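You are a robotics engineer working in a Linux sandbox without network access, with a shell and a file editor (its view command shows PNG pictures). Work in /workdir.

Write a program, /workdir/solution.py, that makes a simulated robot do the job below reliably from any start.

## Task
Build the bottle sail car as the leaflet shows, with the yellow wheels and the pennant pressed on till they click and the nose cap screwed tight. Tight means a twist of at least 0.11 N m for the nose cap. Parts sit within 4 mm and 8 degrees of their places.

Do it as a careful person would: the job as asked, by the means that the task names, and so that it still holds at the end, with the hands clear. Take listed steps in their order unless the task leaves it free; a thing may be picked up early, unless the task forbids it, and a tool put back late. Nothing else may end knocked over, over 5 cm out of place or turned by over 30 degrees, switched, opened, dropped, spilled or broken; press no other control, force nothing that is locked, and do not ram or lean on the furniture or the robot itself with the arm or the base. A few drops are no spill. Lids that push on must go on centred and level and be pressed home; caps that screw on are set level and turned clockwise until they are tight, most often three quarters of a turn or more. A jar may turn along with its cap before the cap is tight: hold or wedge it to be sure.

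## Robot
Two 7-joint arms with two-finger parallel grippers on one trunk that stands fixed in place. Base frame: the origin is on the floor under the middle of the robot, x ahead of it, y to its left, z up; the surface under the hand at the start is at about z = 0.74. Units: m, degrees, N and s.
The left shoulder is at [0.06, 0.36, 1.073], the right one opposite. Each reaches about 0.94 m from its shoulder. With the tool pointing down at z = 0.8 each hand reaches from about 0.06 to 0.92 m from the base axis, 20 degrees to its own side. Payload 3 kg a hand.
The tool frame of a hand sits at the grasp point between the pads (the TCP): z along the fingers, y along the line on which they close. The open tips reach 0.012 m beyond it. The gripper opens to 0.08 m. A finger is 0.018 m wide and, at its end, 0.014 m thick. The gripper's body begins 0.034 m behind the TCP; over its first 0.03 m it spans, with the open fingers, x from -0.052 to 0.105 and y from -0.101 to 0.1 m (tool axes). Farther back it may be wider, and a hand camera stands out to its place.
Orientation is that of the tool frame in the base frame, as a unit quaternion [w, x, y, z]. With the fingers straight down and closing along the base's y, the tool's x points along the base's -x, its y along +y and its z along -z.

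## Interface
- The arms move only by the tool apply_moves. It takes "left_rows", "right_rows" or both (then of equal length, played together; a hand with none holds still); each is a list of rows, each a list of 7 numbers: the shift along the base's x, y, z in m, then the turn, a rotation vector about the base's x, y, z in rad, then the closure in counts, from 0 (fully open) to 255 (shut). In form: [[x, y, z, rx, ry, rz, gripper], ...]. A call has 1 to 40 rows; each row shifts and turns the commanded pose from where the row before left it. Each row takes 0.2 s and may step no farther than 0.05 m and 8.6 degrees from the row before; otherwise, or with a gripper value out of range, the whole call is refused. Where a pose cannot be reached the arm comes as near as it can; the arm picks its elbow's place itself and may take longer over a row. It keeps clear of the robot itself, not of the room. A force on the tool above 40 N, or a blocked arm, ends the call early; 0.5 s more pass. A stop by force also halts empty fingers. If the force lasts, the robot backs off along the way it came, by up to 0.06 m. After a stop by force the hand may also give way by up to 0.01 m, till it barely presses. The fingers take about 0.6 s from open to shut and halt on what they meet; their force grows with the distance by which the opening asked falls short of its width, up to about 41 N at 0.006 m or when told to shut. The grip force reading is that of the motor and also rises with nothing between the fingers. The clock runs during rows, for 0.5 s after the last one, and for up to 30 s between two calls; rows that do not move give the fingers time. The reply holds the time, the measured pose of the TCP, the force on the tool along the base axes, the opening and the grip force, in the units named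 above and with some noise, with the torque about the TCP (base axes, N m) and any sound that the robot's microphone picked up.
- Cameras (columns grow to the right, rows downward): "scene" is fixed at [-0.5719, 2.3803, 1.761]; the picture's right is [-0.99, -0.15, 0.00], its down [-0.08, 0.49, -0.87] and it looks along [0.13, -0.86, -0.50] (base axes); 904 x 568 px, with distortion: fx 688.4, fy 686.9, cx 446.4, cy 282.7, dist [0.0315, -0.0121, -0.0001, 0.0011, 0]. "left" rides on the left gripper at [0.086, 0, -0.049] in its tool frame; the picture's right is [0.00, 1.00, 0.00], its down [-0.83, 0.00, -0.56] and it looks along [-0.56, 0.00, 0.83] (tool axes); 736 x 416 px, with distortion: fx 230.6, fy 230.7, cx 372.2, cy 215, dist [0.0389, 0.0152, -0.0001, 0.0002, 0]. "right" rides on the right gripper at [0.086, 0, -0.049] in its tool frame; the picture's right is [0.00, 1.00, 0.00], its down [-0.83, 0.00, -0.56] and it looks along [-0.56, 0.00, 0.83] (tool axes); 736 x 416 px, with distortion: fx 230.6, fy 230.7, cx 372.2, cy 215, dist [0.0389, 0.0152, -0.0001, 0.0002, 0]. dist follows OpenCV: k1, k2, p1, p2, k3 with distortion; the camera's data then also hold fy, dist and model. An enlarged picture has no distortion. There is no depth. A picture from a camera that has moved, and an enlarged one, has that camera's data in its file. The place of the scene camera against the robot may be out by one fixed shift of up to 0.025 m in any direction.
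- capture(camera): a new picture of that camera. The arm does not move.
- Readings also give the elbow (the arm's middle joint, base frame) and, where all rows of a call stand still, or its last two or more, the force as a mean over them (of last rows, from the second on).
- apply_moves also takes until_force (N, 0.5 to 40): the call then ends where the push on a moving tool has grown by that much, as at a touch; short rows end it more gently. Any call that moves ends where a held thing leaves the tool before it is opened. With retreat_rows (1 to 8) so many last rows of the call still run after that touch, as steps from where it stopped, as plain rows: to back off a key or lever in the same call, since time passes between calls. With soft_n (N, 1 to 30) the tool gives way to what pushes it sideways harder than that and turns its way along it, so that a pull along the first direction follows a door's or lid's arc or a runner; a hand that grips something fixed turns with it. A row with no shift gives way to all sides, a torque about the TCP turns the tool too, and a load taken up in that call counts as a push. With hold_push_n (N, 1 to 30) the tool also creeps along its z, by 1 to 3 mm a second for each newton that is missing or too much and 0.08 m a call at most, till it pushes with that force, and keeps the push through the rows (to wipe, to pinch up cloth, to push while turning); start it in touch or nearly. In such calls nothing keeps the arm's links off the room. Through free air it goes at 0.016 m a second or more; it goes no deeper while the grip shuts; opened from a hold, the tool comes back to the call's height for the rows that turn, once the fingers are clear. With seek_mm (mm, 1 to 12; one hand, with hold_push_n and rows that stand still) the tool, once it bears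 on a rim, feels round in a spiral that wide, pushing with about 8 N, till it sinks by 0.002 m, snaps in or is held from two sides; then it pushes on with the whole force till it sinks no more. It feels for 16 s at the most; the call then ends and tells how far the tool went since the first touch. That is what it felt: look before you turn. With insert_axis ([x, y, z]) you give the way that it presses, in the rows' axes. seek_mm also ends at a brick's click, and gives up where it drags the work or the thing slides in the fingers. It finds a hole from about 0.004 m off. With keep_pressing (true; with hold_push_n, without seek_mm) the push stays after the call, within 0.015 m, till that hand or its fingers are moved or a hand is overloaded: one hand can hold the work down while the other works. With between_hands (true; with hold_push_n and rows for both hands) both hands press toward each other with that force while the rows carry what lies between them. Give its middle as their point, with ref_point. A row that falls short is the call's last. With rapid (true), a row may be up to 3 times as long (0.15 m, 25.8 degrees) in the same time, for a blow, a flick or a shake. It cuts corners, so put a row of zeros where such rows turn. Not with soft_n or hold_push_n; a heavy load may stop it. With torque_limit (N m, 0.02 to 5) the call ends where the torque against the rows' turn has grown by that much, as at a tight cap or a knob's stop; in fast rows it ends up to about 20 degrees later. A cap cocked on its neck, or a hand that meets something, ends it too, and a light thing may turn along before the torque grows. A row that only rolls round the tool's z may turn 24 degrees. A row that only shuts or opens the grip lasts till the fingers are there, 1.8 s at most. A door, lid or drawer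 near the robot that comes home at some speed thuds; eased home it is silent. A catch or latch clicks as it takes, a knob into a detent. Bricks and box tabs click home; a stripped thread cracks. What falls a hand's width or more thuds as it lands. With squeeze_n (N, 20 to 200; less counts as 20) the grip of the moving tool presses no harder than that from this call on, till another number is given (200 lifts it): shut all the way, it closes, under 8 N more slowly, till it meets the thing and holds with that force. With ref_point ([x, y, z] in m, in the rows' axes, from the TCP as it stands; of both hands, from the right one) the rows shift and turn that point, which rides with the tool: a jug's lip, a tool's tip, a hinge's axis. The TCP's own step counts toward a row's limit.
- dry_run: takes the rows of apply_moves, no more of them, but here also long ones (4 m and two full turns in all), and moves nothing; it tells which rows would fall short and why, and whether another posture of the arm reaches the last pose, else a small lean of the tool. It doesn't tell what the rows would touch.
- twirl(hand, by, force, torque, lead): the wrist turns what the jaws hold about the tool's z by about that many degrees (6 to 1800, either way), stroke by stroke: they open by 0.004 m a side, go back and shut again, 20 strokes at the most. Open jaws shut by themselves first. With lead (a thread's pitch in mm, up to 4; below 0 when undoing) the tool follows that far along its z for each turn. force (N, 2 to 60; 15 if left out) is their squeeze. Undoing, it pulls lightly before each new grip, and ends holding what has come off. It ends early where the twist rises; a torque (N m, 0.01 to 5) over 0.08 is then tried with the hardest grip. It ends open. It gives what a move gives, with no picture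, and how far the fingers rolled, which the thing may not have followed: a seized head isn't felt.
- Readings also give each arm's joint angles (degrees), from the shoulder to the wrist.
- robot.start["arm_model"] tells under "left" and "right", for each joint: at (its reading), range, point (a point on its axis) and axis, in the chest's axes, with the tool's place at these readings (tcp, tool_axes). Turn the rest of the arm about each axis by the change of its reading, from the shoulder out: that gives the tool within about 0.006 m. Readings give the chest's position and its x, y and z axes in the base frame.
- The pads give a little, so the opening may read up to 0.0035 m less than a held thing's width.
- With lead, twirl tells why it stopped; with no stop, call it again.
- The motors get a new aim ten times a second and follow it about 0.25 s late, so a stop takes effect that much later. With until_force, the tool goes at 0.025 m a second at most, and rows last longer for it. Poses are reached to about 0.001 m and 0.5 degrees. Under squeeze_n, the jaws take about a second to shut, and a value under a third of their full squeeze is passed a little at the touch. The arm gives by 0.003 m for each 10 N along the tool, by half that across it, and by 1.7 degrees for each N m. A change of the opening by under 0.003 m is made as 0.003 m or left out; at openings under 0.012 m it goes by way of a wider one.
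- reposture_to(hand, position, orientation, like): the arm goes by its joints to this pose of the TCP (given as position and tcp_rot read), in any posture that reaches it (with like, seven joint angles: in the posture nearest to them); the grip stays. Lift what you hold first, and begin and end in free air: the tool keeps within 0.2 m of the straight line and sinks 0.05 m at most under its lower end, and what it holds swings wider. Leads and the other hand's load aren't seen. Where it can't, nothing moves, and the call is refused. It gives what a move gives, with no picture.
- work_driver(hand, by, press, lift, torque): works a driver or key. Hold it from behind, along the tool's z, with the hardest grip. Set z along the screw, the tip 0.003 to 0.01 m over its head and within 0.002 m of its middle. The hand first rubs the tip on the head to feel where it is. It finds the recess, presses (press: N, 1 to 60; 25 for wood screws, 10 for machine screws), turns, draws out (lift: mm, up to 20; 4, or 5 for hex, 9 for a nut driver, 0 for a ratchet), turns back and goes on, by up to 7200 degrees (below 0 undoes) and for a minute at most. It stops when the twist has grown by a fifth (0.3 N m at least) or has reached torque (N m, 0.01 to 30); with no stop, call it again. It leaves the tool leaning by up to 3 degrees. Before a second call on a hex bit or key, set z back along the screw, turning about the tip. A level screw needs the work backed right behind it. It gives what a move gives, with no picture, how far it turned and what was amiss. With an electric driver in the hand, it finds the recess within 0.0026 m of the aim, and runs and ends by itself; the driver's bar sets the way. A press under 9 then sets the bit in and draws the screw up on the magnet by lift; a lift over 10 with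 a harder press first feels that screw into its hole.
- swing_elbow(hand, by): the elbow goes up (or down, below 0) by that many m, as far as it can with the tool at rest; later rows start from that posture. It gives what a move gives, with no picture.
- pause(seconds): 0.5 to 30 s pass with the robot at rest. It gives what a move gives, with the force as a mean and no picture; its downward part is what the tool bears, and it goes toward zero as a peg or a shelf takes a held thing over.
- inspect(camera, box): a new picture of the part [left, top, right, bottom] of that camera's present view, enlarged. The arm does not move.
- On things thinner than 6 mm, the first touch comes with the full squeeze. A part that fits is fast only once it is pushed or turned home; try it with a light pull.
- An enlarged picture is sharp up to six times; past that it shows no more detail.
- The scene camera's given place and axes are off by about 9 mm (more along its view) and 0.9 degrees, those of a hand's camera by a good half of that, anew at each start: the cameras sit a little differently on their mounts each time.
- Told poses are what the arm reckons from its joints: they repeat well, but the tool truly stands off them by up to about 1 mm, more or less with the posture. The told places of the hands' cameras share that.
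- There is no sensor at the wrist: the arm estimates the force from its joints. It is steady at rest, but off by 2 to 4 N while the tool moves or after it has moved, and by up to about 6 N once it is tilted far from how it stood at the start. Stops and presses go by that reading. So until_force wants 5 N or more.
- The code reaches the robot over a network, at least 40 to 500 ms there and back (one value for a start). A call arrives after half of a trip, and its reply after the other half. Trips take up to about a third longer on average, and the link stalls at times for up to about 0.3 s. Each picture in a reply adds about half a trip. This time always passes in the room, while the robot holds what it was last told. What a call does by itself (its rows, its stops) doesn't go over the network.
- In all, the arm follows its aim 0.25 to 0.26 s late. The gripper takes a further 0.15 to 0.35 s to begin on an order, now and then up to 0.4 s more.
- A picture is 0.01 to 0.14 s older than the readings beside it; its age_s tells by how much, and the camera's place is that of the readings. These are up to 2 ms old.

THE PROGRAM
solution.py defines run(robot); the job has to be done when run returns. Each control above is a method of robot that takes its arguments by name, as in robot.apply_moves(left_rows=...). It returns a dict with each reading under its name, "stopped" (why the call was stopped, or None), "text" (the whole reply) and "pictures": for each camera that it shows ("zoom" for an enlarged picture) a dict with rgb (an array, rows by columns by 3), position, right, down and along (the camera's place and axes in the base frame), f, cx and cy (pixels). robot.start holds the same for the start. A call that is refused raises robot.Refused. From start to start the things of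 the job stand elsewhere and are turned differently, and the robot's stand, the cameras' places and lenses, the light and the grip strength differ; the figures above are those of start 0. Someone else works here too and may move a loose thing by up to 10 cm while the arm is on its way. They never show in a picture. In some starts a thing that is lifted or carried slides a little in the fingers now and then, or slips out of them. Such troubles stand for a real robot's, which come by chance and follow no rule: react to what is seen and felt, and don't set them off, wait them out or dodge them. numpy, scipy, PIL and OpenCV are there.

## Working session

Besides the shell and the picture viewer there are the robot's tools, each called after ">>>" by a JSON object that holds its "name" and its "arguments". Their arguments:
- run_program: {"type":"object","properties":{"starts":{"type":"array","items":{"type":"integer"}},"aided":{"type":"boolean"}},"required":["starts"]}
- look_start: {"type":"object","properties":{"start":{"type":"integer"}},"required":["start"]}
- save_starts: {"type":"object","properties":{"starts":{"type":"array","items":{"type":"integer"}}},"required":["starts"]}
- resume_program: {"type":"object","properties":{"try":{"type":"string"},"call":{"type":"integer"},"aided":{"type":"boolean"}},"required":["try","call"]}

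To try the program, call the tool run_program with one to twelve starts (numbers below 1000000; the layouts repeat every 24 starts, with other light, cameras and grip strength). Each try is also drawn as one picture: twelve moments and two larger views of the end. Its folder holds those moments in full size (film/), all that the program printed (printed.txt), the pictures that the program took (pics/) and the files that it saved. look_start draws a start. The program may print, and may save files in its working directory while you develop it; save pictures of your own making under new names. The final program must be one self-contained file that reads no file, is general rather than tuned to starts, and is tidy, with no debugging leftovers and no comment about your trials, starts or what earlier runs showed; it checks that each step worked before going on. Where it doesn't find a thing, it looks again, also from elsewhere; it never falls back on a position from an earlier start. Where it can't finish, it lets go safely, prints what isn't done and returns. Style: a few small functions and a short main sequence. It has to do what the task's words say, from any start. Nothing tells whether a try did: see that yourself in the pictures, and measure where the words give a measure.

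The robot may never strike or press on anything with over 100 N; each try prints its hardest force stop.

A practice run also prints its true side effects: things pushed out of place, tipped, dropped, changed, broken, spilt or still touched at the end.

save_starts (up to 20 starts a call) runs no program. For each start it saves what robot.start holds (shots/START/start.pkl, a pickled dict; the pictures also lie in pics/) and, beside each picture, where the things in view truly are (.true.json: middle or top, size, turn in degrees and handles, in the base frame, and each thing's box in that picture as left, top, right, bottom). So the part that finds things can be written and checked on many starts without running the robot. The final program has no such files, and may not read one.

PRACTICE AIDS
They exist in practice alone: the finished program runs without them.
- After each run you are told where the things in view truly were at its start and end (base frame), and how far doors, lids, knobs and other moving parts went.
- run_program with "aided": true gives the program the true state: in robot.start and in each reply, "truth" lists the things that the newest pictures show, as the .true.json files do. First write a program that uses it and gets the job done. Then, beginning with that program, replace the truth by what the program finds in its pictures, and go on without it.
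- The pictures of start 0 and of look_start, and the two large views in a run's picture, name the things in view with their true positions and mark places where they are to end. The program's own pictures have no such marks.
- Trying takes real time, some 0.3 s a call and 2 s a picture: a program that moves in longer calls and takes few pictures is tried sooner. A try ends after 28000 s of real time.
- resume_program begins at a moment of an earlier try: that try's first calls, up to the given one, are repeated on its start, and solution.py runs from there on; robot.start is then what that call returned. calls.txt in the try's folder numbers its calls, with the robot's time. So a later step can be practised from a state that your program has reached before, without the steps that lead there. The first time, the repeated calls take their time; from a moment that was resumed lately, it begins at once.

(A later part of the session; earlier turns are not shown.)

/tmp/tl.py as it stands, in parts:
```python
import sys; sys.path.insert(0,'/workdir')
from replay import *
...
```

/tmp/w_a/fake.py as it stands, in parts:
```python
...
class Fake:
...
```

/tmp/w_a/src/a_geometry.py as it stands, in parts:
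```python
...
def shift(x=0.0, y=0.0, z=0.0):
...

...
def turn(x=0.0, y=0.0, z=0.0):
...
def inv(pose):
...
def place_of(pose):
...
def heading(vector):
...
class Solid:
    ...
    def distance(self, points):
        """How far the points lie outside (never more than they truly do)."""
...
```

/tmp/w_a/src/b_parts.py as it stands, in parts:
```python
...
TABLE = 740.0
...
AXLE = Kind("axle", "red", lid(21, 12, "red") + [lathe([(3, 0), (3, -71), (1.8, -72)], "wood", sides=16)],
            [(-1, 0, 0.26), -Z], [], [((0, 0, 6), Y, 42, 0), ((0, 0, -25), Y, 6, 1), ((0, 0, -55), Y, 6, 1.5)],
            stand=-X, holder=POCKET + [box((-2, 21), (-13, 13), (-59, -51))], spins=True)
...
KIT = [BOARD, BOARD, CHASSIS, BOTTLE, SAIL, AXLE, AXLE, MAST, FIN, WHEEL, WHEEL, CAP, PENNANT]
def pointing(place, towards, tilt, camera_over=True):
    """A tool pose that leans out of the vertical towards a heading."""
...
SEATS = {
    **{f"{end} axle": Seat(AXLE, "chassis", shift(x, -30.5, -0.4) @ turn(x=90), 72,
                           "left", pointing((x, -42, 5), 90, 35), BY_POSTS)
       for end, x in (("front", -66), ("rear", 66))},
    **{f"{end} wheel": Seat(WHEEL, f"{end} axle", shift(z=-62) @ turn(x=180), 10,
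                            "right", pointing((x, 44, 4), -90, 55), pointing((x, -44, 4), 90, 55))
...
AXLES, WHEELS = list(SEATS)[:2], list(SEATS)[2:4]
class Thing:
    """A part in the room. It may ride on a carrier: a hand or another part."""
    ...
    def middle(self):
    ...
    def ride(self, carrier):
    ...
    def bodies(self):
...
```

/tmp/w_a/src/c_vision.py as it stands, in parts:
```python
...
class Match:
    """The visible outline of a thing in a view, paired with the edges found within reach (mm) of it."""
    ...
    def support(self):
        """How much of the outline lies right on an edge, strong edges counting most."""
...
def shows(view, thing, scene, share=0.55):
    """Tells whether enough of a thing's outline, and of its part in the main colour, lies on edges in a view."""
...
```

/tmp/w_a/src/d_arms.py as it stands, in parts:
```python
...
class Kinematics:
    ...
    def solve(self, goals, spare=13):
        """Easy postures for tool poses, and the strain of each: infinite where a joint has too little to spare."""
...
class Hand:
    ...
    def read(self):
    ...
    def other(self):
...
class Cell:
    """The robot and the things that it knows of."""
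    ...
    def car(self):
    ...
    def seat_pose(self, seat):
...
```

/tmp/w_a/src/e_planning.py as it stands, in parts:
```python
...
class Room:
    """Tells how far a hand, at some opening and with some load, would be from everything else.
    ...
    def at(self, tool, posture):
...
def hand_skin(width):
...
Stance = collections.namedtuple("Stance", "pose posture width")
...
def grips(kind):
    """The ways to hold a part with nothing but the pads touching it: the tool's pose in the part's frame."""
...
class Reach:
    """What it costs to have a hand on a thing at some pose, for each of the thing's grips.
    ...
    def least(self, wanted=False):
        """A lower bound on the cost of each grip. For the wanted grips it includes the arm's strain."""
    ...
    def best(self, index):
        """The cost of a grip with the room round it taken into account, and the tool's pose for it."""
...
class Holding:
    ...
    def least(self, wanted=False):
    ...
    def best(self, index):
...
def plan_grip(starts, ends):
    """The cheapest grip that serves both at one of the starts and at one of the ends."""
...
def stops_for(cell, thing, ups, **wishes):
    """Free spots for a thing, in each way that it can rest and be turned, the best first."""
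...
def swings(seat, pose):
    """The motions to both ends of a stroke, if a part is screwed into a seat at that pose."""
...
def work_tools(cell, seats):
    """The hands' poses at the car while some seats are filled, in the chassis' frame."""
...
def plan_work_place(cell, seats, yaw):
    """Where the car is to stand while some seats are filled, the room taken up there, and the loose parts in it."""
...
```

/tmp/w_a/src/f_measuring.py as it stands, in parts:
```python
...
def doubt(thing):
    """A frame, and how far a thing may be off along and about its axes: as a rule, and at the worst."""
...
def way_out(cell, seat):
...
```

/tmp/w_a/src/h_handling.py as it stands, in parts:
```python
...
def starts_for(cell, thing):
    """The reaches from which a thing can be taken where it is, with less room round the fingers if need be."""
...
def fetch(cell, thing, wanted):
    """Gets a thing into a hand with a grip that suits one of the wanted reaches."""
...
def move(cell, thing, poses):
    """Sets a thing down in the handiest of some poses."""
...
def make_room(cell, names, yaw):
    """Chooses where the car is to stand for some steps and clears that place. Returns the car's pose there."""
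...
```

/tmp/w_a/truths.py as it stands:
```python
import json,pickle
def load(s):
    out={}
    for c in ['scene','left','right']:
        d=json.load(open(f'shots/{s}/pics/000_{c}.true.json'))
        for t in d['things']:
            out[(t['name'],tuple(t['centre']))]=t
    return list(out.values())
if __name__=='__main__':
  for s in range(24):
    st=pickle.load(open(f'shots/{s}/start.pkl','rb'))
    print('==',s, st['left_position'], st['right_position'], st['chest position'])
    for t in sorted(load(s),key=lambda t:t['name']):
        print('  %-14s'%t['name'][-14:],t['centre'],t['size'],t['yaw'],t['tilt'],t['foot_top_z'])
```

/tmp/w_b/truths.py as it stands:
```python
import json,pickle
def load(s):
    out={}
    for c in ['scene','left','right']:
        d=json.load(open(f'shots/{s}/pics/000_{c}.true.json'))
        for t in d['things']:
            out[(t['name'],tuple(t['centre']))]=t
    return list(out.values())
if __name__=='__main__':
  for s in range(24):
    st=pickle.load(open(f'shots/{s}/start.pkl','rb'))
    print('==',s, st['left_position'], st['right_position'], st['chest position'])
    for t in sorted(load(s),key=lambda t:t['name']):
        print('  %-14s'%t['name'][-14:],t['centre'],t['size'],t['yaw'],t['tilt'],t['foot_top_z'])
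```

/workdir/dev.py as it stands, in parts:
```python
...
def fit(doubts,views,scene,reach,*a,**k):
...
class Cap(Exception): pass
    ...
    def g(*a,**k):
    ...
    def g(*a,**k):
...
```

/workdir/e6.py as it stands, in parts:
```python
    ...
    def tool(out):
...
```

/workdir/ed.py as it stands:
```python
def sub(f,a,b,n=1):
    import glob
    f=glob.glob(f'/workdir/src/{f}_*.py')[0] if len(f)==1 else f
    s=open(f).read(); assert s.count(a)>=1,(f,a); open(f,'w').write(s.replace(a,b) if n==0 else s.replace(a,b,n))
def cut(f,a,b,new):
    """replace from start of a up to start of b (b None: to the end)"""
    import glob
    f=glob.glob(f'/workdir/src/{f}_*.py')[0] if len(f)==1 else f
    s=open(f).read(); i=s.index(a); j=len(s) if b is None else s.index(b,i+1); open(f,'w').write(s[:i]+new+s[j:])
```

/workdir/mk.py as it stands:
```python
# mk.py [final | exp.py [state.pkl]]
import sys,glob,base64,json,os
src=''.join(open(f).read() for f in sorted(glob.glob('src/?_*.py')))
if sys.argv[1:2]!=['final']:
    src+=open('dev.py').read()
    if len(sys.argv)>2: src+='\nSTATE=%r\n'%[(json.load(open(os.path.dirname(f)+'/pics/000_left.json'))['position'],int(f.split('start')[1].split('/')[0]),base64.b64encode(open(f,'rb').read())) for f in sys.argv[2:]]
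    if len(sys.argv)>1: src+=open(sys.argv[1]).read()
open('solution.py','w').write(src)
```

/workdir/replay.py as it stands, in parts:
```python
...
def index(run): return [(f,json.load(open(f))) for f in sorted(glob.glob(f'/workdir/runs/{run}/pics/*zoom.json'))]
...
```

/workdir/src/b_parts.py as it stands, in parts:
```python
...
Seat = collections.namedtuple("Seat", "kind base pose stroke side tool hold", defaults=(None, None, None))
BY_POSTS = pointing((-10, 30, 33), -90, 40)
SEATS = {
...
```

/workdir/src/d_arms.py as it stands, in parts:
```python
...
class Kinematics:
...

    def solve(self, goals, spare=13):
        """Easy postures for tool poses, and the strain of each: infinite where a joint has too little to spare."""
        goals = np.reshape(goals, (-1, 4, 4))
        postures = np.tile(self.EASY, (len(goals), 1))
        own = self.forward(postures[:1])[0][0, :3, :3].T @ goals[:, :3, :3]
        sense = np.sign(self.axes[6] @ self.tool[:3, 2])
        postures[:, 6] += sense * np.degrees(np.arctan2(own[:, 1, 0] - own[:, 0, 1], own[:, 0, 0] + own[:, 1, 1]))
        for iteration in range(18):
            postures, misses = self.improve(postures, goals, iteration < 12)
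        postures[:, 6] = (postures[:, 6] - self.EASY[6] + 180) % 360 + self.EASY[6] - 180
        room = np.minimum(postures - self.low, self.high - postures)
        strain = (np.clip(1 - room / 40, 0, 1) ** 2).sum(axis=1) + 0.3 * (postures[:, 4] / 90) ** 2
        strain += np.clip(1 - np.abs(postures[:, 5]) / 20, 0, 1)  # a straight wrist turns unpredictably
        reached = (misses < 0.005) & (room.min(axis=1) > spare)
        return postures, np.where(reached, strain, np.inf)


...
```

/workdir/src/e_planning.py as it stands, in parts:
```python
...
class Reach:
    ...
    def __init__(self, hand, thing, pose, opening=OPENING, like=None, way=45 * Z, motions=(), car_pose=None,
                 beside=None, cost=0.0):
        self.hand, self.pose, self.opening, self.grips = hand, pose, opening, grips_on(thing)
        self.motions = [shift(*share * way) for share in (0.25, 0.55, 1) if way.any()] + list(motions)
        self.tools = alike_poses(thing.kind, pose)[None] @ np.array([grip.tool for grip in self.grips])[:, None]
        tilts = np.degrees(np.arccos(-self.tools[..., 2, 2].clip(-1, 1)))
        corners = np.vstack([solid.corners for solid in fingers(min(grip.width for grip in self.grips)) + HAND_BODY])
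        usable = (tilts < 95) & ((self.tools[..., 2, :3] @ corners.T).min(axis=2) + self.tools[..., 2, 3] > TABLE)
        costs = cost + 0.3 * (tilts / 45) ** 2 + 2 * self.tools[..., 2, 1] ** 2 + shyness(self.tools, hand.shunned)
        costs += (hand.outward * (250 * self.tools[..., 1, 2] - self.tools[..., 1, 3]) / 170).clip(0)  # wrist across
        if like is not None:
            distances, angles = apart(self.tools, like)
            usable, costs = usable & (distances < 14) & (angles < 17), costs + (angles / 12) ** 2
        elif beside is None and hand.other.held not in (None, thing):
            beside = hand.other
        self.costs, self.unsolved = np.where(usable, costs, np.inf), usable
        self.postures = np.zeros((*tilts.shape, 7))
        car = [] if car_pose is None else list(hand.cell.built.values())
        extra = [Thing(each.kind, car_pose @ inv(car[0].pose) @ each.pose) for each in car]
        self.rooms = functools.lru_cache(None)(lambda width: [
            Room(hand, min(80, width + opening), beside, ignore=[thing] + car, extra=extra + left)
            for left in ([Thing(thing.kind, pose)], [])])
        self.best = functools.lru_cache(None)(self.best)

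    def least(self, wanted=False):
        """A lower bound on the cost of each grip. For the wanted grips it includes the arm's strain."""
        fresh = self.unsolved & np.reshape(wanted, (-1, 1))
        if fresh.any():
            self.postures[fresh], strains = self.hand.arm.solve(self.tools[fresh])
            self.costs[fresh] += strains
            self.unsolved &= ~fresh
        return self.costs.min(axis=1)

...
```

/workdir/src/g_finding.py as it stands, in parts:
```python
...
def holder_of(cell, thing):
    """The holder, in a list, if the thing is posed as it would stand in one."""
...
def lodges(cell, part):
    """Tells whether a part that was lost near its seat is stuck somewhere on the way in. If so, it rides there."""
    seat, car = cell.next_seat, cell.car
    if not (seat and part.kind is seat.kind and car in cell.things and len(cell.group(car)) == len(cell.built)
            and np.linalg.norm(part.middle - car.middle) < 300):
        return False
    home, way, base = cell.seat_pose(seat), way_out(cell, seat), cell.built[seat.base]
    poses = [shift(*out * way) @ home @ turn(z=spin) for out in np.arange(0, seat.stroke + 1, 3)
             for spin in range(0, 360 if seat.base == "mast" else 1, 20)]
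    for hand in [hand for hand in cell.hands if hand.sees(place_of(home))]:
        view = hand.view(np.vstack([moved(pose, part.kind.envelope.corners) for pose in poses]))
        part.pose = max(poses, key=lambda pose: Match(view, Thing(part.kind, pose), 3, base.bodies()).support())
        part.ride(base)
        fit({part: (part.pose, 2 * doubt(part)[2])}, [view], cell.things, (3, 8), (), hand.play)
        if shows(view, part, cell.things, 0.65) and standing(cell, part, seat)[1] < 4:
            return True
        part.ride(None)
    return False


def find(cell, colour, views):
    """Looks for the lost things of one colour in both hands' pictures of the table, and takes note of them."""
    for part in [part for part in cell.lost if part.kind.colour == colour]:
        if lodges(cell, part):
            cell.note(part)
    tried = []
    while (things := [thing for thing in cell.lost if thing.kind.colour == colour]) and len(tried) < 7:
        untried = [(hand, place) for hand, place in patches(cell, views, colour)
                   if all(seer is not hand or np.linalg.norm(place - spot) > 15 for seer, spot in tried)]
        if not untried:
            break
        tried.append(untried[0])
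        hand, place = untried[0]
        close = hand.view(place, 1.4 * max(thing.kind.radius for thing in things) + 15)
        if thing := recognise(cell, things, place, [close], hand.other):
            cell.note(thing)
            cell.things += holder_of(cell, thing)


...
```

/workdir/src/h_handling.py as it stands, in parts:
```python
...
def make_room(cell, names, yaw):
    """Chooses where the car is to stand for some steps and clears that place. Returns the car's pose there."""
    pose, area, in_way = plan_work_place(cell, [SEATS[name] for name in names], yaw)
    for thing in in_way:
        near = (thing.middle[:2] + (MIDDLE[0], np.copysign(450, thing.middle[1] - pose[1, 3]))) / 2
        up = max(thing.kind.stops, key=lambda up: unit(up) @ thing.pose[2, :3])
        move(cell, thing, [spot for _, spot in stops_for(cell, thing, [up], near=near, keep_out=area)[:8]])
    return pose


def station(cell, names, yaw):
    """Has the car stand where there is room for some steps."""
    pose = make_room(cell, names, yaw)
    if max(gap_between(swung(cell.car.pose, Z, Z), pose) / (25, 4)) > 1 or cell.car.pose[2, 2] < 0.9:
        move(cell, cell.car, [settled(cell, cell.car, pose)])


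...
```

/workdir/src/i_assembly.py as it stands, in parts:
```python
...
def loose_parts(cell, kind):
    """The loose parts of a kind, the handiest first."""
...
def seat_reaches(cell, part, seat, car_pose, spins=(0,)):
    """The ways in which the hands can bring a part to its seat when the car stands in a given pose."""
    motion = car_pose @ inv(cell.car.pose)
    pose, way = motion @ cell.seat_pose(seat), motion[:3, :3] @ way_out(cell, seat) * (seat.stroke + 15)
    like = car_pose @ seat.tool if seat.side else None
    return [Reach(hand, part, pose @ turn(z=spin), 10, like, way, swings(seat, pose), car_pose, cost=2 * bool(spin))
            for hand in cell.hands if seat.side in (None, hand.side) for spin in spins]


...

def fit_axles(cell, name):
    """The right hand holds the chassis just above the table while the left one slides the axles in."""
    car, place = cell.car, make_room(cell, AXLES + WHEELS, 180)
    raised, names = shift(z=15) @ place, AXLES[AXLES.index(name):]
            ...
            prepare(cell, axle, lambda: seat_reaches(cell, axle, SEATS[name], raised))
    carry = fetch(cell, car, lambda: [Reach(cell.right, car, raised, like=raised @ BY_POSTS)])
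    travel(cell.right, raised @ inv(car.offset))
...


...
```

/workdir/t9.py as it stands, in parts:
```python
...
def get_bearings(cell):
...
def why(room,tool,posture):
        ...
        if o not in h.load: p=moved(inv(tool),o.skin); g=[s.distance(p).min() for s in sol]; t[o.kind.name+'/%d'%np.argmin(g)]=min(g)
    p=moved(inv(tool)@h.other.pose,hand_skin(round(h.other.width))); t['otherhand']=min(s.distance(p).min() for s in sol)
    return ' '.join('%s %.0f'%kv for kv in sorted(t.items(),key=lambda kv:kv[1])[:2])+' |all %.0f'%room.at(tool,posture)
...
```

View /tmp/m.png

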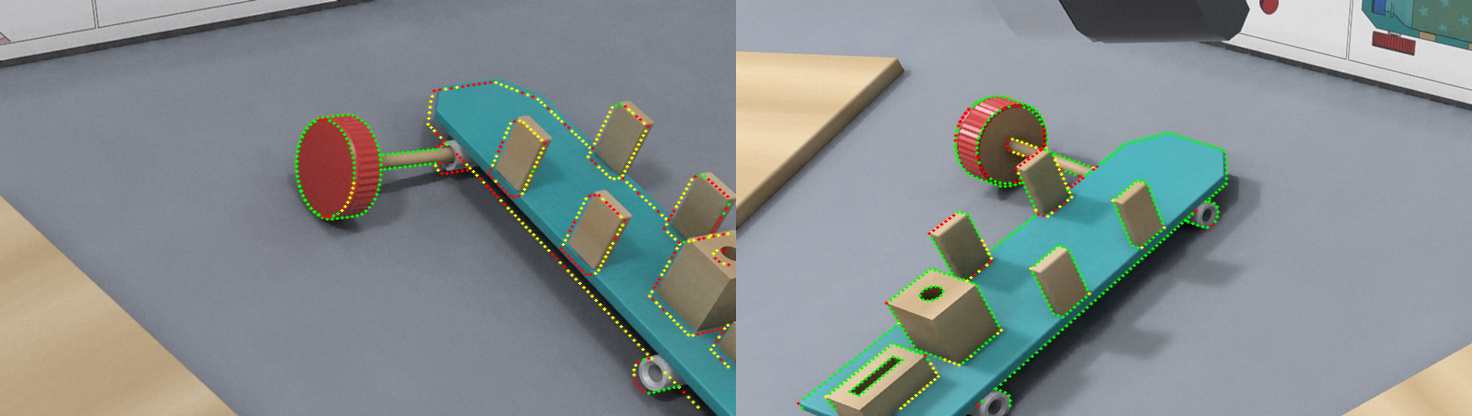

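```bash
cd /workdir && export OMP_NUM_THREADS=1 && python - <<'EOF'
import sys; sys.path.insert(0,'/workdir')
from ed import *
cut('g','''        part.pose = max(poses, key=''','def find(','''        pose = max(poses, key=lambda pose: Match(view, Thing(part.kind, pose), 3, base.bodies()).support())
        part.ride(base)
        part.pose = pose
        fit({part: (pose, 2 * doubt(part)[2])}, [view], cell.things, (3, 8), (), hand.play)
        if shows(view, part, cell.things, 0.65):
            part.pose = pose
            return True
        part.ride(None)
    return False


''')
EOF
python /tmp/tl.py; sleep 200; cat /tmp/w_a/out/*.txt | cut -c1-200
```

```text
True (np.float64(45.0), np.float64(1.0576704677119e-13)) 0.295224666595459
True (np.float64(51.0), np.float64(2.0458552509716965e-13)) 0.25719237327575684
== layout 0
there is no place to work on the car; backing off
there is no place to work on the car; backing off
there is no place to work on the car; backing off
there is no place to work on the car; backing off
there is no place to work on the car; backing off
there is no place to work on the car; backing off
there is no place to work on the car; backing off
there is no place to work on the car; backing off
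there is no place to work on the car; backing off
there is no place to work on the car; backing off
Not done: front axle, rear axle, rear wheel, front wheel, bottle, cap, fin, mast, sail, pennant, the last check
   built 0 sim 7 s, calls 2, cpu 25 s swings 0
== layout 15
   NOWAY ['take', 'grasp', 'grasp'] from [ 440.  380. 1080.] wall 224 armwall 244 |all 30 to [588. 598. 800.] armwall 2 wall 3 |all 2 strain [0.] [-27. -38.  21. 153.  21.  56. -40.] [ -29.   38.    3
the left hand did not arrive: there is no clear way; backing off
The sail car is built.
   built 10 sim 830 s, calls 316, cpu 208 s swings 2
== layout 16
   CLASH left otherhand -1 chassis/1 1 |all -1 -1.3 t=123 in ['<genexpr>', 'fit_axles', 'slide_in']
   CLASH left otherhand -1 axle/1 -1 |all -1 -1.3 t=124 in ['fit_axles', 'leave', 'let_go', 'set_jaws']
The sail car is built.
   built 10 sim 802 s, calls 303, cpu 176 s swings 1
== layout 7
   fake: near limit left [ -19.7   40.    16.5  129.7   12.   -18.4 -206. ] t 106
    - nudge  cap
    - nudge TROUBLE the cap can't be reached
the cap can't be reached; backing off
   CLASH left armthing -4 floor 4 |all -4 -4.2 t=453 in ['take', 'take', 'grasp', 'grasp']
   CLASH left armthing -4 floor 4 |all -4 -4.2 t=454 in ['grasp', 'grasp', 'pinch', 'set_jaws']
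The sail car is built.
   built 10 sim 858 s, calls 326, cpu 112 s swings 3
```

```bash
cd /workdir && export OMP_NUM_THREADS=1 && cat > /tmp/tw1.py <<'EOF'
import sys,os; os.chdir('/workdir'); sys.argv=sys.argv[:1]
exec(open('t9.py').read())
r=Fake(0); r.n=0; cell=Cell(r); get_bearings(cell)
tools=work_tools(cell,[SEATS[n] for n in AXLES+WHEELS])
for x,y in ((560,0),(640,0),(720,0),(640,100),(640,-100)):
  for yaw in (150,165,180,195,210):
    P=shift(x,y,TABLE+21)@turn(z=yaw); o=[]
    for h,t in tools:
        q,s=h.arm.solve(P@t,0); room=np.minimum(q-h.arm.low,h.arm.high-q)[0]; o.append((room.min() if s[0]<np.inf else -1,h.side[0],room.argmin()+1))
    print(x,y,yaw,['%s j%d %.0f'%(b,c,a) for a,b,c in sorted(o)[:4]])
EOF
python /tmp/tw1.py
```

```text
560 0 150 ['r j6 -1', 'r j6 -1', 'r j7 -1', 'r j7 -1']
560 0 165 ['r j6 26', 'r j6 26', 'r j2 31', 'r j5 41']
560 0 180 ['l j6 35', 'l j4 39', 'l j7 44', 'l j2 45']
560 0 195 ['l j7 15', 'l j7 27', 'l j2 31', 'l j6 36']
560 0 210 ['l j6 -1', 'l j7 -1', 'l j7 -1', 'l j7 -1']
640 0 150 ['r j6 -1', 'r j6 -1', 'r j7 -1', 'r j7 -1']
640 0 165 ['r j2 32', 'l j2 32', 'r j7 33', 'r j7 33']
640 0 180 ['l j2 37', 'r j2 37', 'l j7 38', 'r j2 39']
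640 0 195 ['l j7 18', 'l j6 27', 'l j7 27', 'l j2 32']
640 0 210 ['l j6 -1', 'l j7 -1', 'l j7 -1', 'l j7 3']
720 0 150 ['l j2 -1', 'l j4 -1', 'l j4 -1', 'r j7 6']
720 0 165 ['l j4 -1', 'l j4 -1', 'l j4 -1', 'r j2 27']
720 0 180 ['l j2 26', 'r j2 26', 'r j2 27', 'l j2 31']
720 0 195 ['r j4 -1', 'r j4 -1', 'l j7 22', 'l j7 23']
720 0 210 ['l j7 -1', 'l j7 -1', 'r j2 -1', 'r j2 -1']
640 100 150 ['r j7 -1', 'r j7 -1', 'r j7 -1', 'r j7 -1']
640 100 165 ['r j6 15', 'r j6 16', 'r j7 17', 'r j7 17']
640 100 180 ['r j2 31', 'r j2 33', 'r j7 36', 'r j7 36']
640 100 195 ['r j2 25', 'r j2 26', 'l j6 31', 'l j7 39']
640 100 210 ['r j4 -1', 'r j4 -1', 'l j7 1', 'l j6 5']
640 -100 150 ['l j4 -1', 'l j4 -1', 'l j4 -1', 'r j6 5']
640 -100 165 ['l j2 25', 'l j2 30', 'l j2 34', 'r j2 42']
640 -100 180 ['l j7 28', 'l j2 31', 'l j7 32', 'l j7 38']
640 -100 195 ['l j7 4', 'l j7 14', 'l j7 15', 'l j6 16']
640 -100 210 ['l j7 -1', 'l j7 -1', 'l j7 -1', 'l j7 -1']
```

```bash
cd /workdir && export OMP_NUM_THREADS=1 && python - <<'EOF'
import sys; sys.path.insert(0,'/workdir')
from ed import *
sub('d','def solve(self, goals, spare=13):','def solve(self, goals, spare=7):')
sub('e','''            self.postures[fresh], strains = self.hand.arm.solve(self.tools[fresh])''','''            self.postures[fresh], strains = self.hand.arm.solve(self.tools[fresh], self.spare)''')
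sub('e','''        self.postures = np.zeros((*tilts.shape, 7))
''','''        self.postures, self.spare = np.zeros((*tilts.shape, 7)), 14 if like is None else 7
''')
EOF
cat > /tmp/tw2.py <<'EOF'
import sys,os; os.chdir('/workdir'); L=list(map(int,sys.argv[1:])); sys.argv=sys.argv[:1]
exec(open('t9.py').read())
for n in L:
    r=Fake(n); r.n=n; cell=Cell(r); get_bearings(cell)
    seats=[SEATS[k] for k in AXLES+WHEELS]; tools=work_tools(cell,seats); t0=time.time()
    P,area,way=plan_work_place(cell,seats,180); o=[]; dt=time.time()-t0
    loose=[t for t in cell.things if t.kind in KIT[2:] and not holder_of(cell,t)]
    gs=[]
    for h,t in tools:
        q,s=h.arm.solve(P@t,0); room=np.minimum(q-h.arm.low,h.arm.high-q)[0]; o.append((room.min() if s[0]<np.inf else -1,h.side[0],room.argmin()+1)); gs.append(Room(h,60,None,ignore=loose).at(P@t,q[0]))
    print(n,place_of(P)[:2],round(heading(P[:3,0])%360),['%s j%d %.0f'%(b,c,a) for a,b,c in sorted(o)[:2]],'gap %.0f'%min(gs),[t.kind.name for t in way],'%.1fs'%dt,flush=True)
EOF
python /tmp/tw2.py $(seq 0 11) > /tmp/o1.txt & python /tmp/tw2.py $(seq 12 23) > /tmp/o2.txt; wait; cat /tmp/o1.txt /tmp/o2.txt
```

```text
0 [620. 140.] 165 ['r j7 11', 'r j7 11'] gap 2 [] 2.5s
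1 [600.  20.] 180 ['r j2 40', 'r j2 42'] gap 2 ['bottle', 'cap', 'pennant'] 3.9s
2 [700.  60.] 180 ['r j2 25', 'r j2 28'] gap 2 ['bottle', 'pennant'] 2.3s
3 [660.  20.] 180 ['r j2 34', 'r j2 35'] gap 2 ['bottle', 'cap'] 1.8s
4 [640.  20.] 180 ['r j2 36', 'r j2 38'] gap 2 [] 2.3s
5 [640.  60.] 180 ['r j2 34', 'r j2 35'] gap 2 ['bottle'] 1.7s
6 [620.  60.] 180 ['r j2 35', 'r j2 37'] gap 2 [] 1.9s
7 [660.  80.] 180 ['r j2 30', 'r j2 32'] gap 2 [] 2.5s
8 [620. 160.] 180 ['r j2 29', 'r j7 30'] gap 2 ['bottle'] 1.9s
9 [720.  20.] 180 ['r j2 24', 'r j2 26'] gap 2 ['bottle'] 2.0s
10 [660.  40.] 180 ['r j2 33', 'r j2 34'] gap 2 ['bottle'] 2.5s
11 [680.   0.] 180 ['l j2 32', 'r j2 32'] gap 2 ['bottle'] 3.1s
12 [660.  80.] 180 ['r j2 30', 'r j2 32'] gap 2 ['bottle'] 2.7s
13 [700.  20.] 180 ['r j2 28', 'r j2 30'] gap 2 ['bottle'] 3.6s
14 [660. 100.] 180 ['r j2 29', 'r j2 31'] gap 2 ['bottle'] 1.9s
15 [680. 140.] 180 ['r j2 22', 'r j2 25'] gap 2 ['cap'] 1.8s
16 [640. 160.] 180 ['r j2 26', 'r j7 29'] gap 2 ['bottle'] 2.2s
17 [700.  60.] 180 ['r j2 25', 'r j2 28'] gap 2 ['bottle'] 3.6s
18 [620.  20.] 180 ['r j2 38', 'r j2 40'] gap 2 ['cap'] 2.5s
19 [620. 100.] 180 ['r j2 33', 'r j2 35'] gap 2 [] 2.0s
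20 [680.  80.] 180 ['r j2 27', 'r j2 29'] gap 2 ['bottle'] 3.4s
21 [680.  60.] 180 ['r j2 29', 'r j2 31'] gap 2 ['bottle', 'pennant'] 2.9s
22 [660.   0.] 180 ['l j2 35', 'r j2 35'] gap 2 ['bottle'] 2.2s
23 [660.  60.] 180 ['r j2 31', 'r j2 33'] gap 2 ['bottle', 'pennant'] 2.4s
```

```bash
cd /workdir && export OMP_NUM_THREADS=1 && V=1 timeout 500 python t9.py 13 > /tmp/v13.txt 2>&1; tail -3 /tmp/v13.txt; grep -c . /tmp/v13.txt; grep -E "CLASH|NOWAY|near limit|Traceback|TROUBLE" /tmp/v13.txt | cut -c1-200; python mk.py && python -c "import solution"
```

```text
 786.4 FINAL pennant [0. 0.]
The sail car is built.
   built 10 sim 795 s, calls 303, cpu 71 s swings 1
164
   fake: near limit left [  -7.2   25.6    9.9  137.5   18.9   -2.7 -209. ] t 80
   CLASH left otherhand -4 chassis/4 4 |all -4 -3.8 t=118 in ['<genexpr>', 'fit_axles', 'slide_in']
   CLASH left otherhand -4 axle/1 -0 |all -4 -3.8 t=119 in ['fit_axles', 'leave', 'let_go', 'set_jaws']
   CLASH left otherhand -1 chassis/0 2 |all -1 -1.3 t=160 in ['<genexpr>', 'fit_axles', 'slide_in']
   CLASH left otherhand -1 axle/0 -1 |all -1 -1.3 t=161 in ['fit_axles', 'leave', 'let_go', 'set_jaws']
```

```bash
cd /workdir && export OMP_NUM_THREADS=1 && python - <<'EOF'
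import sys; sys.path.insert(0,'/workdir')
from ed import *
sub('/workdir/t9.py',"""t['otherhand']=min(s.distance(p).min() for s in sol)""","""g=np.array([s.distance(p) for s in sol]); i,j=np.unravel_index(g.argmin(),g.shape); t['otherhand/%d%s%s'%(i,p[j].round(),hand_skin(round(h.other.width))[j].round())]=g.min()""")
EOF
V=1 timeout 45 python t9.py 13 > /tmp/v13.txt 2>&1; head -32 /tmp/v13.txt | cut -c1-260
```

```text
== layout 13
   0.0 SAVED front_axle t=0.00
   7.8 make_room  [front axle rear axle rear wheel front wheel] 180
   7.8 plan_work_place  [   ] 180
   7.8   -> [pose[700.  20. 761.] h180  [bottle]] (5.1s)
   7.8 fetch  bottle 
   7.8 grasp plan(left c=0.16 w=26 at [565. 105. 864.] z[ 0. -0. -1.] x[-1.   0.3 -0. ] -> [590. 600. 864.] z[ 0.  0. -1.] x[-1.  0. -0.]) bottle
  19.4 put plan(left c=0.16 w=26 at [565. 105. 864.] z[ 0. -0. -1.] x[-1.   0.3 -0. ] -> [590. 600. 864.] z[ 0.  0. -1.] x[-1.  0. -0.]) bottle
  32.6 let_go left
  35.4 fetch  chassis 
  35.4 plan_regrip  chassis [ ] []
  35.4   -> plan(right c=1.70 w=22 at [714. -60. 773.] z[ 0. -0. -1.] x[ 0.1 -1.   0. ] -> [601.   0. 773.] z[-0.  0. -1.] x[-1.  0.  0.]) (3.1s)
  35.4 grasp plan(right c=1.70 w=22 at [714. -60. 773.] z[ 0. -0. -1.] x[ 0.1 -1.   0. ] -> [601.   0. 773.] z[-0.  0. -1.] x[-1.  0.  0.]) chassis
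  52.4 put plan(right c=1.70 w=22 at [714. -60. 773.] z[ 0. -0. -1.] x[ 0.1 -1.   0. ] -> [601.   0. 773.] z[-0.  0. -1.] x[-1.  0.  0.]) chassis
  60.0 let_go right
  62.8 grasp plan(right c=1.39 w=64 at [660. -30. 780.] z[-0.   0.6 -0.8] x[-0.   0.8  0.6] -> [710. -10. 810.] z[-0.   0.6 -0.8] x[-0.   0.8  0.6]) chassis
  78.8 fetch  axle 
  78.8 grasp plan(left c=3.32 w=42 at [625. 353. 771.] z[ 0.3 -0.1 -0.9] x[ 0.9 -0.2  0.3] -> [766.  60. 776.] z[-0.  -0.3 -0.9] x[-0.  -0.9  0.3]) axle
   fake: near limit left [  -7.2   25.6    9.9  137.5   18.9   -2.7 -209. ] t 80
  93.6 line_up plan(left c=3.32 w=42 at [625. 353. 771.] z[ 0.3 -0.1 -0.9] x[ 0.9 -0.2  0.3] -> [766.  60. 776.] z[-0.  -0.3 -0.9] x[-0.  -0.9  0.3]) axle 
 105.2 swing from [ 37.3  55.9 -34.9  80.4  58.7  59.3  70.9] [766.  164.1 823.4]
 107.2 SWING {'hand': 'left', 'by': 0.021855757210695857} [ 2.7 49.7 12.2 83.8 14.9 44.5 89.9] sag 0 [766.  164.1 823.4] 
 111.0 slide_in plan(left c=3.32 w=42 at [625. 353. 771.] z[ 0.3 -0.1 -0.9] x[ 0.9 -0.2  0.3] -> [766.  60. 776.] z[-0.  -0.3 -0.9] x[-0.  -0.9  0.3]) axle 
 113.6 stands 65.00000000000001 1.8178084902644198e-14
   CLASH left otherhand/6[101.   4. -47.][ 22.  52. -40.] -4 chassis/4 4 |all -4 -3.8 t=118 in ['<genexpr>', 'fit_axles', 'slide_in']
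 117.8 stands -0.4999999999999858 1.3983142232802828e-16
 117.8 let_go left 10
   CLASH left otherhand/6[101.   4. -47.][ 22.  52. -40.] -4 axle/1 -0 |all -4 -3.8 t=119 in ['fit_axles', 'leave', 'let_go', 'set_jaws']
 120.6 fetch  axle 
 120.6 grasp plan(left c=3.90 w=42 at [639. 424. 777.] z[ 0.4  0.2 -0.9] x[ 0.9 -0.3  0.3] -> [634.  59. 783.] z[-0.  -0.3 -0.9] x[-0.  -0.9  0.3]) axle
 139.2 line_up plan(left c=3.90 w=42 at [639. 424. 777.] z[ 0.4  0.2 -0.9] x[ 0.9 -0.3  0.3] -> [634.  59. 783.] z[-0.  -0.3 -0.9] x[-0.  -0.9  0.3]) axle 
 153.0 slide_in plan(left c=3.90 w=42 at [639. 424. 777.] z[ 0.4  0.2 -0.9] x[ 0.9 -0.3  0.3] -> [634.  59. 783.] z[-0.  -0.3 -0.9] x[-0.  -0.9  0.3]) axle 
```

```bash
cd /workdir && export OMP_NUM_THREADS=1 && python - <<'EOF'
import sys; sys.path.insert(0,'/workdir')
from ed import *
sub('i','''    like = car_pose @ seat.tool if seat.side else None
    return [Reach(hand, part, pose @ turn(z=spin), 10, like, way, swings(seat, pose), car_pose, cost=2 * bool(spin))
            for hand in cell.hands if seat.side in (None, hand.side) for spin in spins]
''','''    if not seat.side:
        return [Reach(hand, part, pose @ turn(z=spin), 10, None, way, (), car_pose, cost=2 * bool(spin))
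                for hand in cell.hands for spin in spins]
    hand, holding = getattr(cell, seat.side), car_pose @ seat.hold
    beside = hand.other if hand.other.held is cell.car else Stance(holding, hand.other.arm.solve(holding)[0][0], 60)
    return [Reach(hand, part, pose, 10, car_pose @ seat.tool, way, swings(seat, pose), car_pose, beside)]
''')
EOF
(timeout 300 python t9.py 13 > /tmp/o1.txt 2>&1 & timeout 300 python t9.py 16 > /tmp/o2.txt 2>&1; wait); cut -c1-220 /tmp/o1.txt /tmp/o2.txt; (timeout 280 python t9.py 14 > /tmp/o1.txt 2>&1 & timeout 280 python t9.py 0 > /tmp/o2.txt 2>&1; wait); cut -c1-220 /tmp/o1.txt /tmp/o2.txt
```

```text
== layout 13
no grip on the axle serves; backing off
    - lower right
   NOWAY ['take', 'grasp', 'grasp'] from [ 440.  380. 1080.] bottle/1 222 wall 224 |all 30 to [523. -90. 793.] balls(4, 0) 13 axle/0 19 |all 13 strain [1.] [-12. -36.   7. 154.  11.  54. -32.] [ 96.  57. -53. 117. -38.  
the left hand did not arrive: there is no clear way; backing off
    - lower right
   NOWAY ['take', 'grasp', 'grasp'] from [ 440.  380. 1080.] bottle/1 222 wall 224 |all 30 to [522. -82. 802.] axle/1 25 otherhand/6[132.  15. -12.][  18. -104. -107.] 31 |all 25 strain [0.5] [-12. -36.   7. 154.  11.  5
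the left hand did not arrive: there is no clear way; backing off
    - lower right
   NOWAY ['take', 'grasp', 'grasp'] from [ 440.  380. 1080.] bottle/1 222 wall 224 |all 30 to [532. -79. 808.] balls(9, 5) 22 axle/0 23 |all 22 strain [0.9] [-12. -36.   7. 154.  11.  54. -32.] [ 63.  38. -20. 122.  -7. 
the left hand did not arrive: there is no clear way; backing off
    - lower right
    - plan_rest  axle
   NOWAY ['take', 'grasp', 'grasp'] from [ 440.  380. 1080.] bottle/1 222 wall 224 |all 30 to [518. -90. 791.] balls(4, 0) 5 axle/0 23 |all 5 strain [1.] [-12. -36.   7. 154.  11.  54. -32.] [108.  72. -62. 120. -26.  -5
the left hand did not arrive: there is no clear way; backing off
    - lower right
no grip on the axle serves; backing off
    - lower right
no grip on the axle serves; backing off
    - lower right
no grip on the axle serves; backing off
    - lower right
   NOWAY ['fit_axles'] from [670.  50. 822.] floor 42 axle/5 46 |all 30 to [670. -70. 810.] axle/0 11 floor 30 |all -13 strain [0.1] [ 38.  48. -10.  90.  71.  43.  67.] [ -4.  45.  27. 104.  41.  30.  69.]
the right hand did not arrive: there is no clear way; backing off
    - lower right
   NOWAY ['fit_axles'] from [670.  50. 822.] floor 42 axle/5 46 |all 30 to [670. -70. 810.] axle/0 11 floor 30 |all -13 strain [0.1] [ 38.  48. -10.  90.  71.  43.  67.] [ -4.  45.  27. 104.  41.  30.  69.]
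the right hand did not arrive: there is no clear way; backing off
    - lower right
Not done: front axle, rear axle, rear wheel, front wheel, bottle, cap, fin, mast, sail, pennant, the last check
   built 0 sim 1029 s, calls 383, cpu 188 s swings 10
== layout 16
no grip on the axle serves; backing off
    - lower right
no grip on the axle serves; backing off
    - lower right
no grip on the axle serves; backing off
    - lower right
no grip on the axle serves; backing off
    - lower right
no grip on the axle serves; backing off
    - lower right
no grip on the axle serves; backing off
    - lower right
no grip on the axle serves; backing off
    - lower right
no grip on the axle serves; backing off
    - lower right
no grip on the axle serves; backing off
    - lower right
no grip on the axle serves; backing off
    - lower right
   CLASH right axle/5 -7 chassis/0 20 |all -7 -6.9 t=1023 in ['stand_clear', 'park', 'travel', 'travel']
Not done: front axle, rear axle, rear wheel, front wheel, bottle, cap, fin, mast, sail, pennant, the last check
   built 0 sim 1023 s, calls 366, cpu 146 s swings 14
== layout 14
   NOWAY ['fit_axles'] from [629. 129. 822.] axle/5 31 floor 42 |all 30 to [670.  70. 810.] floor 30 parts board/5 76 |all -6 strain [0.1] [26. 56. 11. 74. 38. 56. 68.] [ 9. 54. 28. 90. 33. 26. 85.]
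the right hand did not arrive: there is no clear way; backing off
    - lower right
no grip on the axle serves; backing off
    - lower right
   CLASH right axle/1 -6 chassis/0 14 |all -6 -5.7 t=213 in ['survey', 'park', 'travel', 'travel']
no grip on the axle serves; backing off
    - lower right
no grip on the axle serves; backing off
    - lower right
no grip on the axle serves; backing off
    - lower right
no grip on the axle serves; backing off
    - lower right
no grip on the axle serves; backing off
    - lower right
no grip on the axle serves; backing off
    - lower right
no grip on the axle serves; backing off
    - lower right
no grip on the axle serves; backing off
    - lower right
Not done: front axle, rear axle, rear wheel, front wheel, bottle, cap, fin, mast, sail, pennant, the last check
   built 0 sim 931 s, calls 350, cpu 131 s swings 1
== layout 0
   CLASH left floor -3 parts board/1 1 |all -3 -3.5 t=414 in ['take', 'take', 'grasp', 'grasp']
   CLASH left cap floor -5.0 t=417 in ['fetch', 'prepare', 'take', 'take']
The sail car is built.
   built 10 sim 778 s, calls 299, cpu 88 s swings 3
```

```bash
cd /workdir && export OMP_NUM_THREADS=1 && cat > /tmp/tw3.py <<'EOF'
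import sys,os; os.chdir('/workdir'); L=list(map(int,sys.argv[1:])); sys.argv=sys.argv[:1]
exec(open('t9.py').read())
for n in L:
    r=Fake(n); r.n=n; cell=Cell(r); get_bearings(cell)
    P,area,way=plan_work_place(cell,[SEATS[k] for k in AXLES+WHEELS],180); raised=shift(z=15)@P
    for t in way: cell.things.remove(t)
    for ax,name in zip(loose_parts(cell,AXLE),AXLES):
        seat=SEATS[name]; G=grips(AXLE)
        def tilts(reach):
            reach.least(True); o=collections.defaultdict(list)
            for i,g in enumerate(G):
                if g.width==42 and reach.best(i)[0]<np.inf: o[round(np.degrees(np.arctan2(-g.tool[2,2],abs(g.tool[0,2]))))*(1 if g.tool[2,0]<0 else 1),'cam+' if g.tool[2,0]<0 else 'cam-'].append(reach.best(i)[0])
            return ' '.join('%d%s:%d/%.1f'%(*k,len(v),min(v)) for k,v in sorted(o.items()))
        print(n,name,'start',[tilts(s) for s in starts_for(cell,ax) if s.hand is cell.left])
        for tilt in (None,40,50):
            motion=raised@inv(cell.car.pose); pose=motion@cell.seat_pose(seat); w=motion[:3,:3]@way_out(cell,seat)*(seat.stroke+15)
            h=raised@pointing((-10,30,33),-90,tilt or 0); q,s=cell.right.arm.solve(h)
            print('   end',tilt,s.round(1),tilts(Reach(cell.left,ax,pose,10,raised@seat.tool,w,(),raised,tilt and Stance(h,q[0],60))))
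EOF
python /tmp/tw3.py 16 13 14
```

```text
16 front axle start ['-40cam-:1/0.8 -30cam+:8/0.3 -30cam-:8/0.1 -20cam+:8/0.2 -20cam-:8/0.1 -10cam+:8/0.2 -10cam-:8/0.0 0cam+:5/0.4 0cam-:8/0.1 10cam+:4/1.2 10cam-:8/0.8 20cam+:2/1.7 20cam-:8/0.7 30cam-:3/1.0']
   end None [inf] 20cam+:6/1.6 30cam+:6/0.3 40cam+:7/0.5 50cam+:6/2.0
   end 40 [0.1] 30cam+:6/0.3 40cam+:6/0.5 50cam+:6/2.0
   end 50 [0.1] 20cam+:5/1.6 30cam+:6/0.3 40cam+:7/0.5 50cam+:6/2.0
16 rear axle start ['-40cam-:1/0.8 -30cam+:8/0.5 -30cam-:8/0.1 -20cam+:2/0.5 -20cam-:8/0.1 -10cam+:1/0.6 -10cam-:8/0.0 0cam+:1/0.8 0cam-:8/0.0 10cam+:1/1.7 10cam-:8/0.2 20cam+:3/0.9 20cam-:8/0.7 30cam+:3/1.1 30cam-:3/1.1']
   end None [inf] 20cam+:6/1.7 30cam+:6/0.4 40cam+:6/0.5 50cam+:6/2.1
   end 40 [0.1] 30cam+:6/0.4 40cam+:6/0.5 50cam+:6/2.1
   end 50 [0.1] 20cam+:5/1.7 30cam+:6/0.4 40cam+:6/0.5 50cam+:6/2.1
13 front axle start ['-40cam-:1/0.8 -30cam+:8/0.3 -30cam-:8/0.1 -20cam+:8/0.2 -20cam-:8/0.1 -10cam+:8/0.2 -10cam-:8/0.0 0cam+:8/0.2 0cam-:8/0.0 10cam+:8/0.7 10cam-:8/0.5 20cam+:8/1.0 20cam-:8/0.9 30cam-:3/1.0']
   end None [inf] 20cam+:6/1.9 30cam+:6/0.4 40cam+:7/0.5 50cam+:6/2.0
   end 40 [0.] 30cam+:6/0.4 40cam+:6/0.5 50cam+:6/2.0
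   end 50 [0.1] 20cam+:5/1.9 30cam+:6/0.4 40cam+:7/0.5 50cam+:6/2.0
13 rear axle start ['-40cam-:1/0.8 -30cam+:8/0.4 -30cam-:8/0.1 -20cam+:8/0.4 -20cam-:8/0.1 -10cam+:8/0.4 -10cam-:8/0.0 0cam+:1/0.5 0cam-:8/0.0 10cam+:1/1.2 10cam-:8/0.2 20cam+:2/1.2 20cam-:8/0.7 30cam-:8/0.6']
   end None [inf] 20cam+:6/1.8 30cam+:6/0.3 40cam+:6/0.5 50cam+:6/2.0
   end 40 [0.] 30cam+:6/0.3 40cam+:6/0.5 50cam+:6/2.0
   end 50 [0.1] 20cam+:5/1.8 30cam+:6/0.3 40cam+:6/0.5 50cam+:6/2.0
14 front axle start ['-40cam-:1/0.8 -30cam+:8/0.1 -30cam-:8/0.1 -20cam+:8/0.1 -20cam-:8/0.1 -10cam+:8/0.0 -10cam-:8/0.0 0cam+:8/0.0 0cam-:8/0.0 10cam+:8/0.2 10cam-:8/0.2 20cam+:8/0.9 20cam-:8/0.9 30cam+:3/0.9 30cam-:3/0.9']
   end None [inf] 20cam+:6/1.7 30cam+:6/0.3 40cam+:7/0.5 50cam+:6/2.0
   end 40 [0.1] 30cam+:6/0.3 40cam+:6/0.5 50cam+:6/2.0
   end 50 [0.1] 20cam+:5/1.7 30cam+:6/0.3 40cam+:7/0.5 50cam+:6/2.0
14 rear axle start ['-40cam-:1/0.8 -30cam+:8/0.2 -30cam-:8/0.1 -20cam+:8/0.1 -20cam-:8/0.1 -10cam+:8/0.1 -10cam-:8/0.0 0cam+:8/0.0 0cam-:8/0.0 10cam+:8/0.5 10cam-:8/0.5 20cam+:8/0.8 20cam-:8/0.8 30cam+:1/1.1 30cam-:1/1.1']
   end None [inf] 20cam+:6/1.7 30cam+:6/0.4 40cam+:6/0.5 50cam+:6/2.1
   end 40 [0.1] 30cam+:6/0.4 40cam+:6/0.5 50cam+:6/2.1
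   end 50 [0.1] 20cam+:5/1.7 30cam+:6/0.4 40cam+:6/0.5 50cam+:6/2.1
```

```bash
cd /workdir && export OMP_NUM_THREADS=1 && python - <<'EOF'
import sys; sys.path.insert(0,'/workdir')
from ed import *
sub('b','pointing((-10, 30, 33), -90, 40)','pointing((-10, 30, 33), -90, 48)')
sub('h','''Returns the car's pose there."""''','''

    Returns the car's pose there, and the room that is taken up.
    """''')
sub('h','clears that place. \n','clears that place.\n')
sub('h','''keep_out=area)[:8]])
    return pose
''','''keep_out=area)[:8]])
    return pose, area
''')
sub('h','    pose = make_room(cell, names, yaw)','    pose, _ = make_room(cell, names, yaw)')
cut('i','def fit_axles(cell, name):','    carry = fetch(','''def lay_ready(cell, axle, seat, car_pose, area):
    """Sees to it that an axle lies where the left hand alone can take it straight to its seat."""
    ends, side = seat_reaches(cell, axle, seat, car_pose), car_pose[1, 3] + 120
    if axle.middle[1] < side or not plan_grip(starts_for(cell, axle), ends).hand:
        spots = (spot for _, spot in stops_for(cell, axle, AXLE.stops[:1], near=(600, side + 250), keep_out=area)
                 if spot[1, 3] > side + 30 and plan_grip([Reach(cell.left, axle, spot)], ends).hand)
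        move(cell, axle, list(itertools.islice(spots, 6)))


def fit_axles(cell, name):
    """The right hand holds the chassis just above the table while the left one slides the axles in."""
    car, (place, area) = cell.car, make_room(cell, AXLES + WHEELS, 180)
    raised, names = shift(z=15) @ place, AXLES[AXLES.index(name):]
    for axle, name in zip(loose_parts(cell, AXLE), names):
        if axle.carrier is not car:
            lay_ready(cell, axle, SEATS[name], raised, area)
''')
EOF
python - <<'EOF'
import truths
for n in range(24):
    T=truths.load(n); print(n,[round(1000*t['centre'][1]) for t in T if 'axle' in t['name']],[round(1000*t['centre'][1]) for t in T if 'cap wheel' in t['name']],end=' | ')
EOF
echo; (timeout 300 python t9.py 13 > /tmp/o1.txt 2>&1 & timeout 300 python t9.py 16 > /tmp/o2.txt 2>&1; wait); cut -c1-220 /tmp/o1.txt /tmp/o2.txt; (timeout 280 python t9.py 14 > /tmp/o1.txt 2>&1 & timeout 280 python t9.py 0 > /tmp/o2.txt 2>&1; wait); cut -c1-220 /tmp/o1.txt /tmp/o2.txt
```

```text
0 [505, 431] [488, 414] | 1 [356, 282] [340, 266] | 2 [455, 382] [428, 355] | 3 [355, 280] [346, 271] | 4 [354, 279] [351, 276] | 5 [388, 313] [389, 314] | 6 [388, 313] [396, 321] | 7 [404, 330] [396, 322] | 8 [497, 423] [479, 405] | 9 [421, 349] [389, 316] | 10 [409, 337] [443, 370] | 11 [349, 274] [356, 281] | 12 [407, 332] [408, 333] | 13 [419, 345] [398, 324] | 14 [452, 379] [478, 404] | 15 [450, 376] [466, 391] | 16 [509, 435] [495, 421] | 17 [423, 350] [452, 379] | 18 [433, 358] [448, 374] | 19 [446, 372] [465, 391] | 20 [442, 367] [454, 380] | 21 [446, 372] [433, 358] | 22 [354, 279] [365, 290] | 23 [415, 340] [413, 338] | 
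== layout 13
   fake: near limit left [  -7.1   24.6   10.1  138.4   21.1   -2.6 -210.8] t 80
The sail car is built.
   built 10 sim 792 s, calls 303, cpu 95 s swings 1
== layout 16
   CLASH right sail/7 -4 floor 4 |all -4 -4.4 t=169 in ['<genexpr>', 'fit_axles', 'put']
   CLASH right sail/7 -4 chassis/0 -0 |all -4 -4.4 t=170 in ['fit_axles', 'put', 'let_go', 'set_jaws']
   CLASH right sail/7 -4 chassis/0 6 |all -4 -4.4 t=172 in ['<genexpr>', 'fit_axles', 'put', 'let_go']
   CLASH right sail/7 -4 floor 24 |all -4 -4.4 t=178 in ['survey', 'park', 'travel', 'travel']
The sail car is built.
   built 10 sim 803 s, calls 303, cpu 85 s swings 1
== layout 14
    - nudge  pennant
The sail car is built.
   built 10 sim 811 s, calls 308, cpu 78 s swings 0
== layout 0
   CLASH left floor -3 parts board/1 1 |all -3 -3.5 t=416 in ['take', 'take', 'grasp', 'grasp']
   CLASH left cap floor -5.0 t=419 in ['fetch', 'prepare', 'take', 'take']
The sail car is built.
   built 10 sim 780 s, calls 299, cpu 92 s swings 3
```

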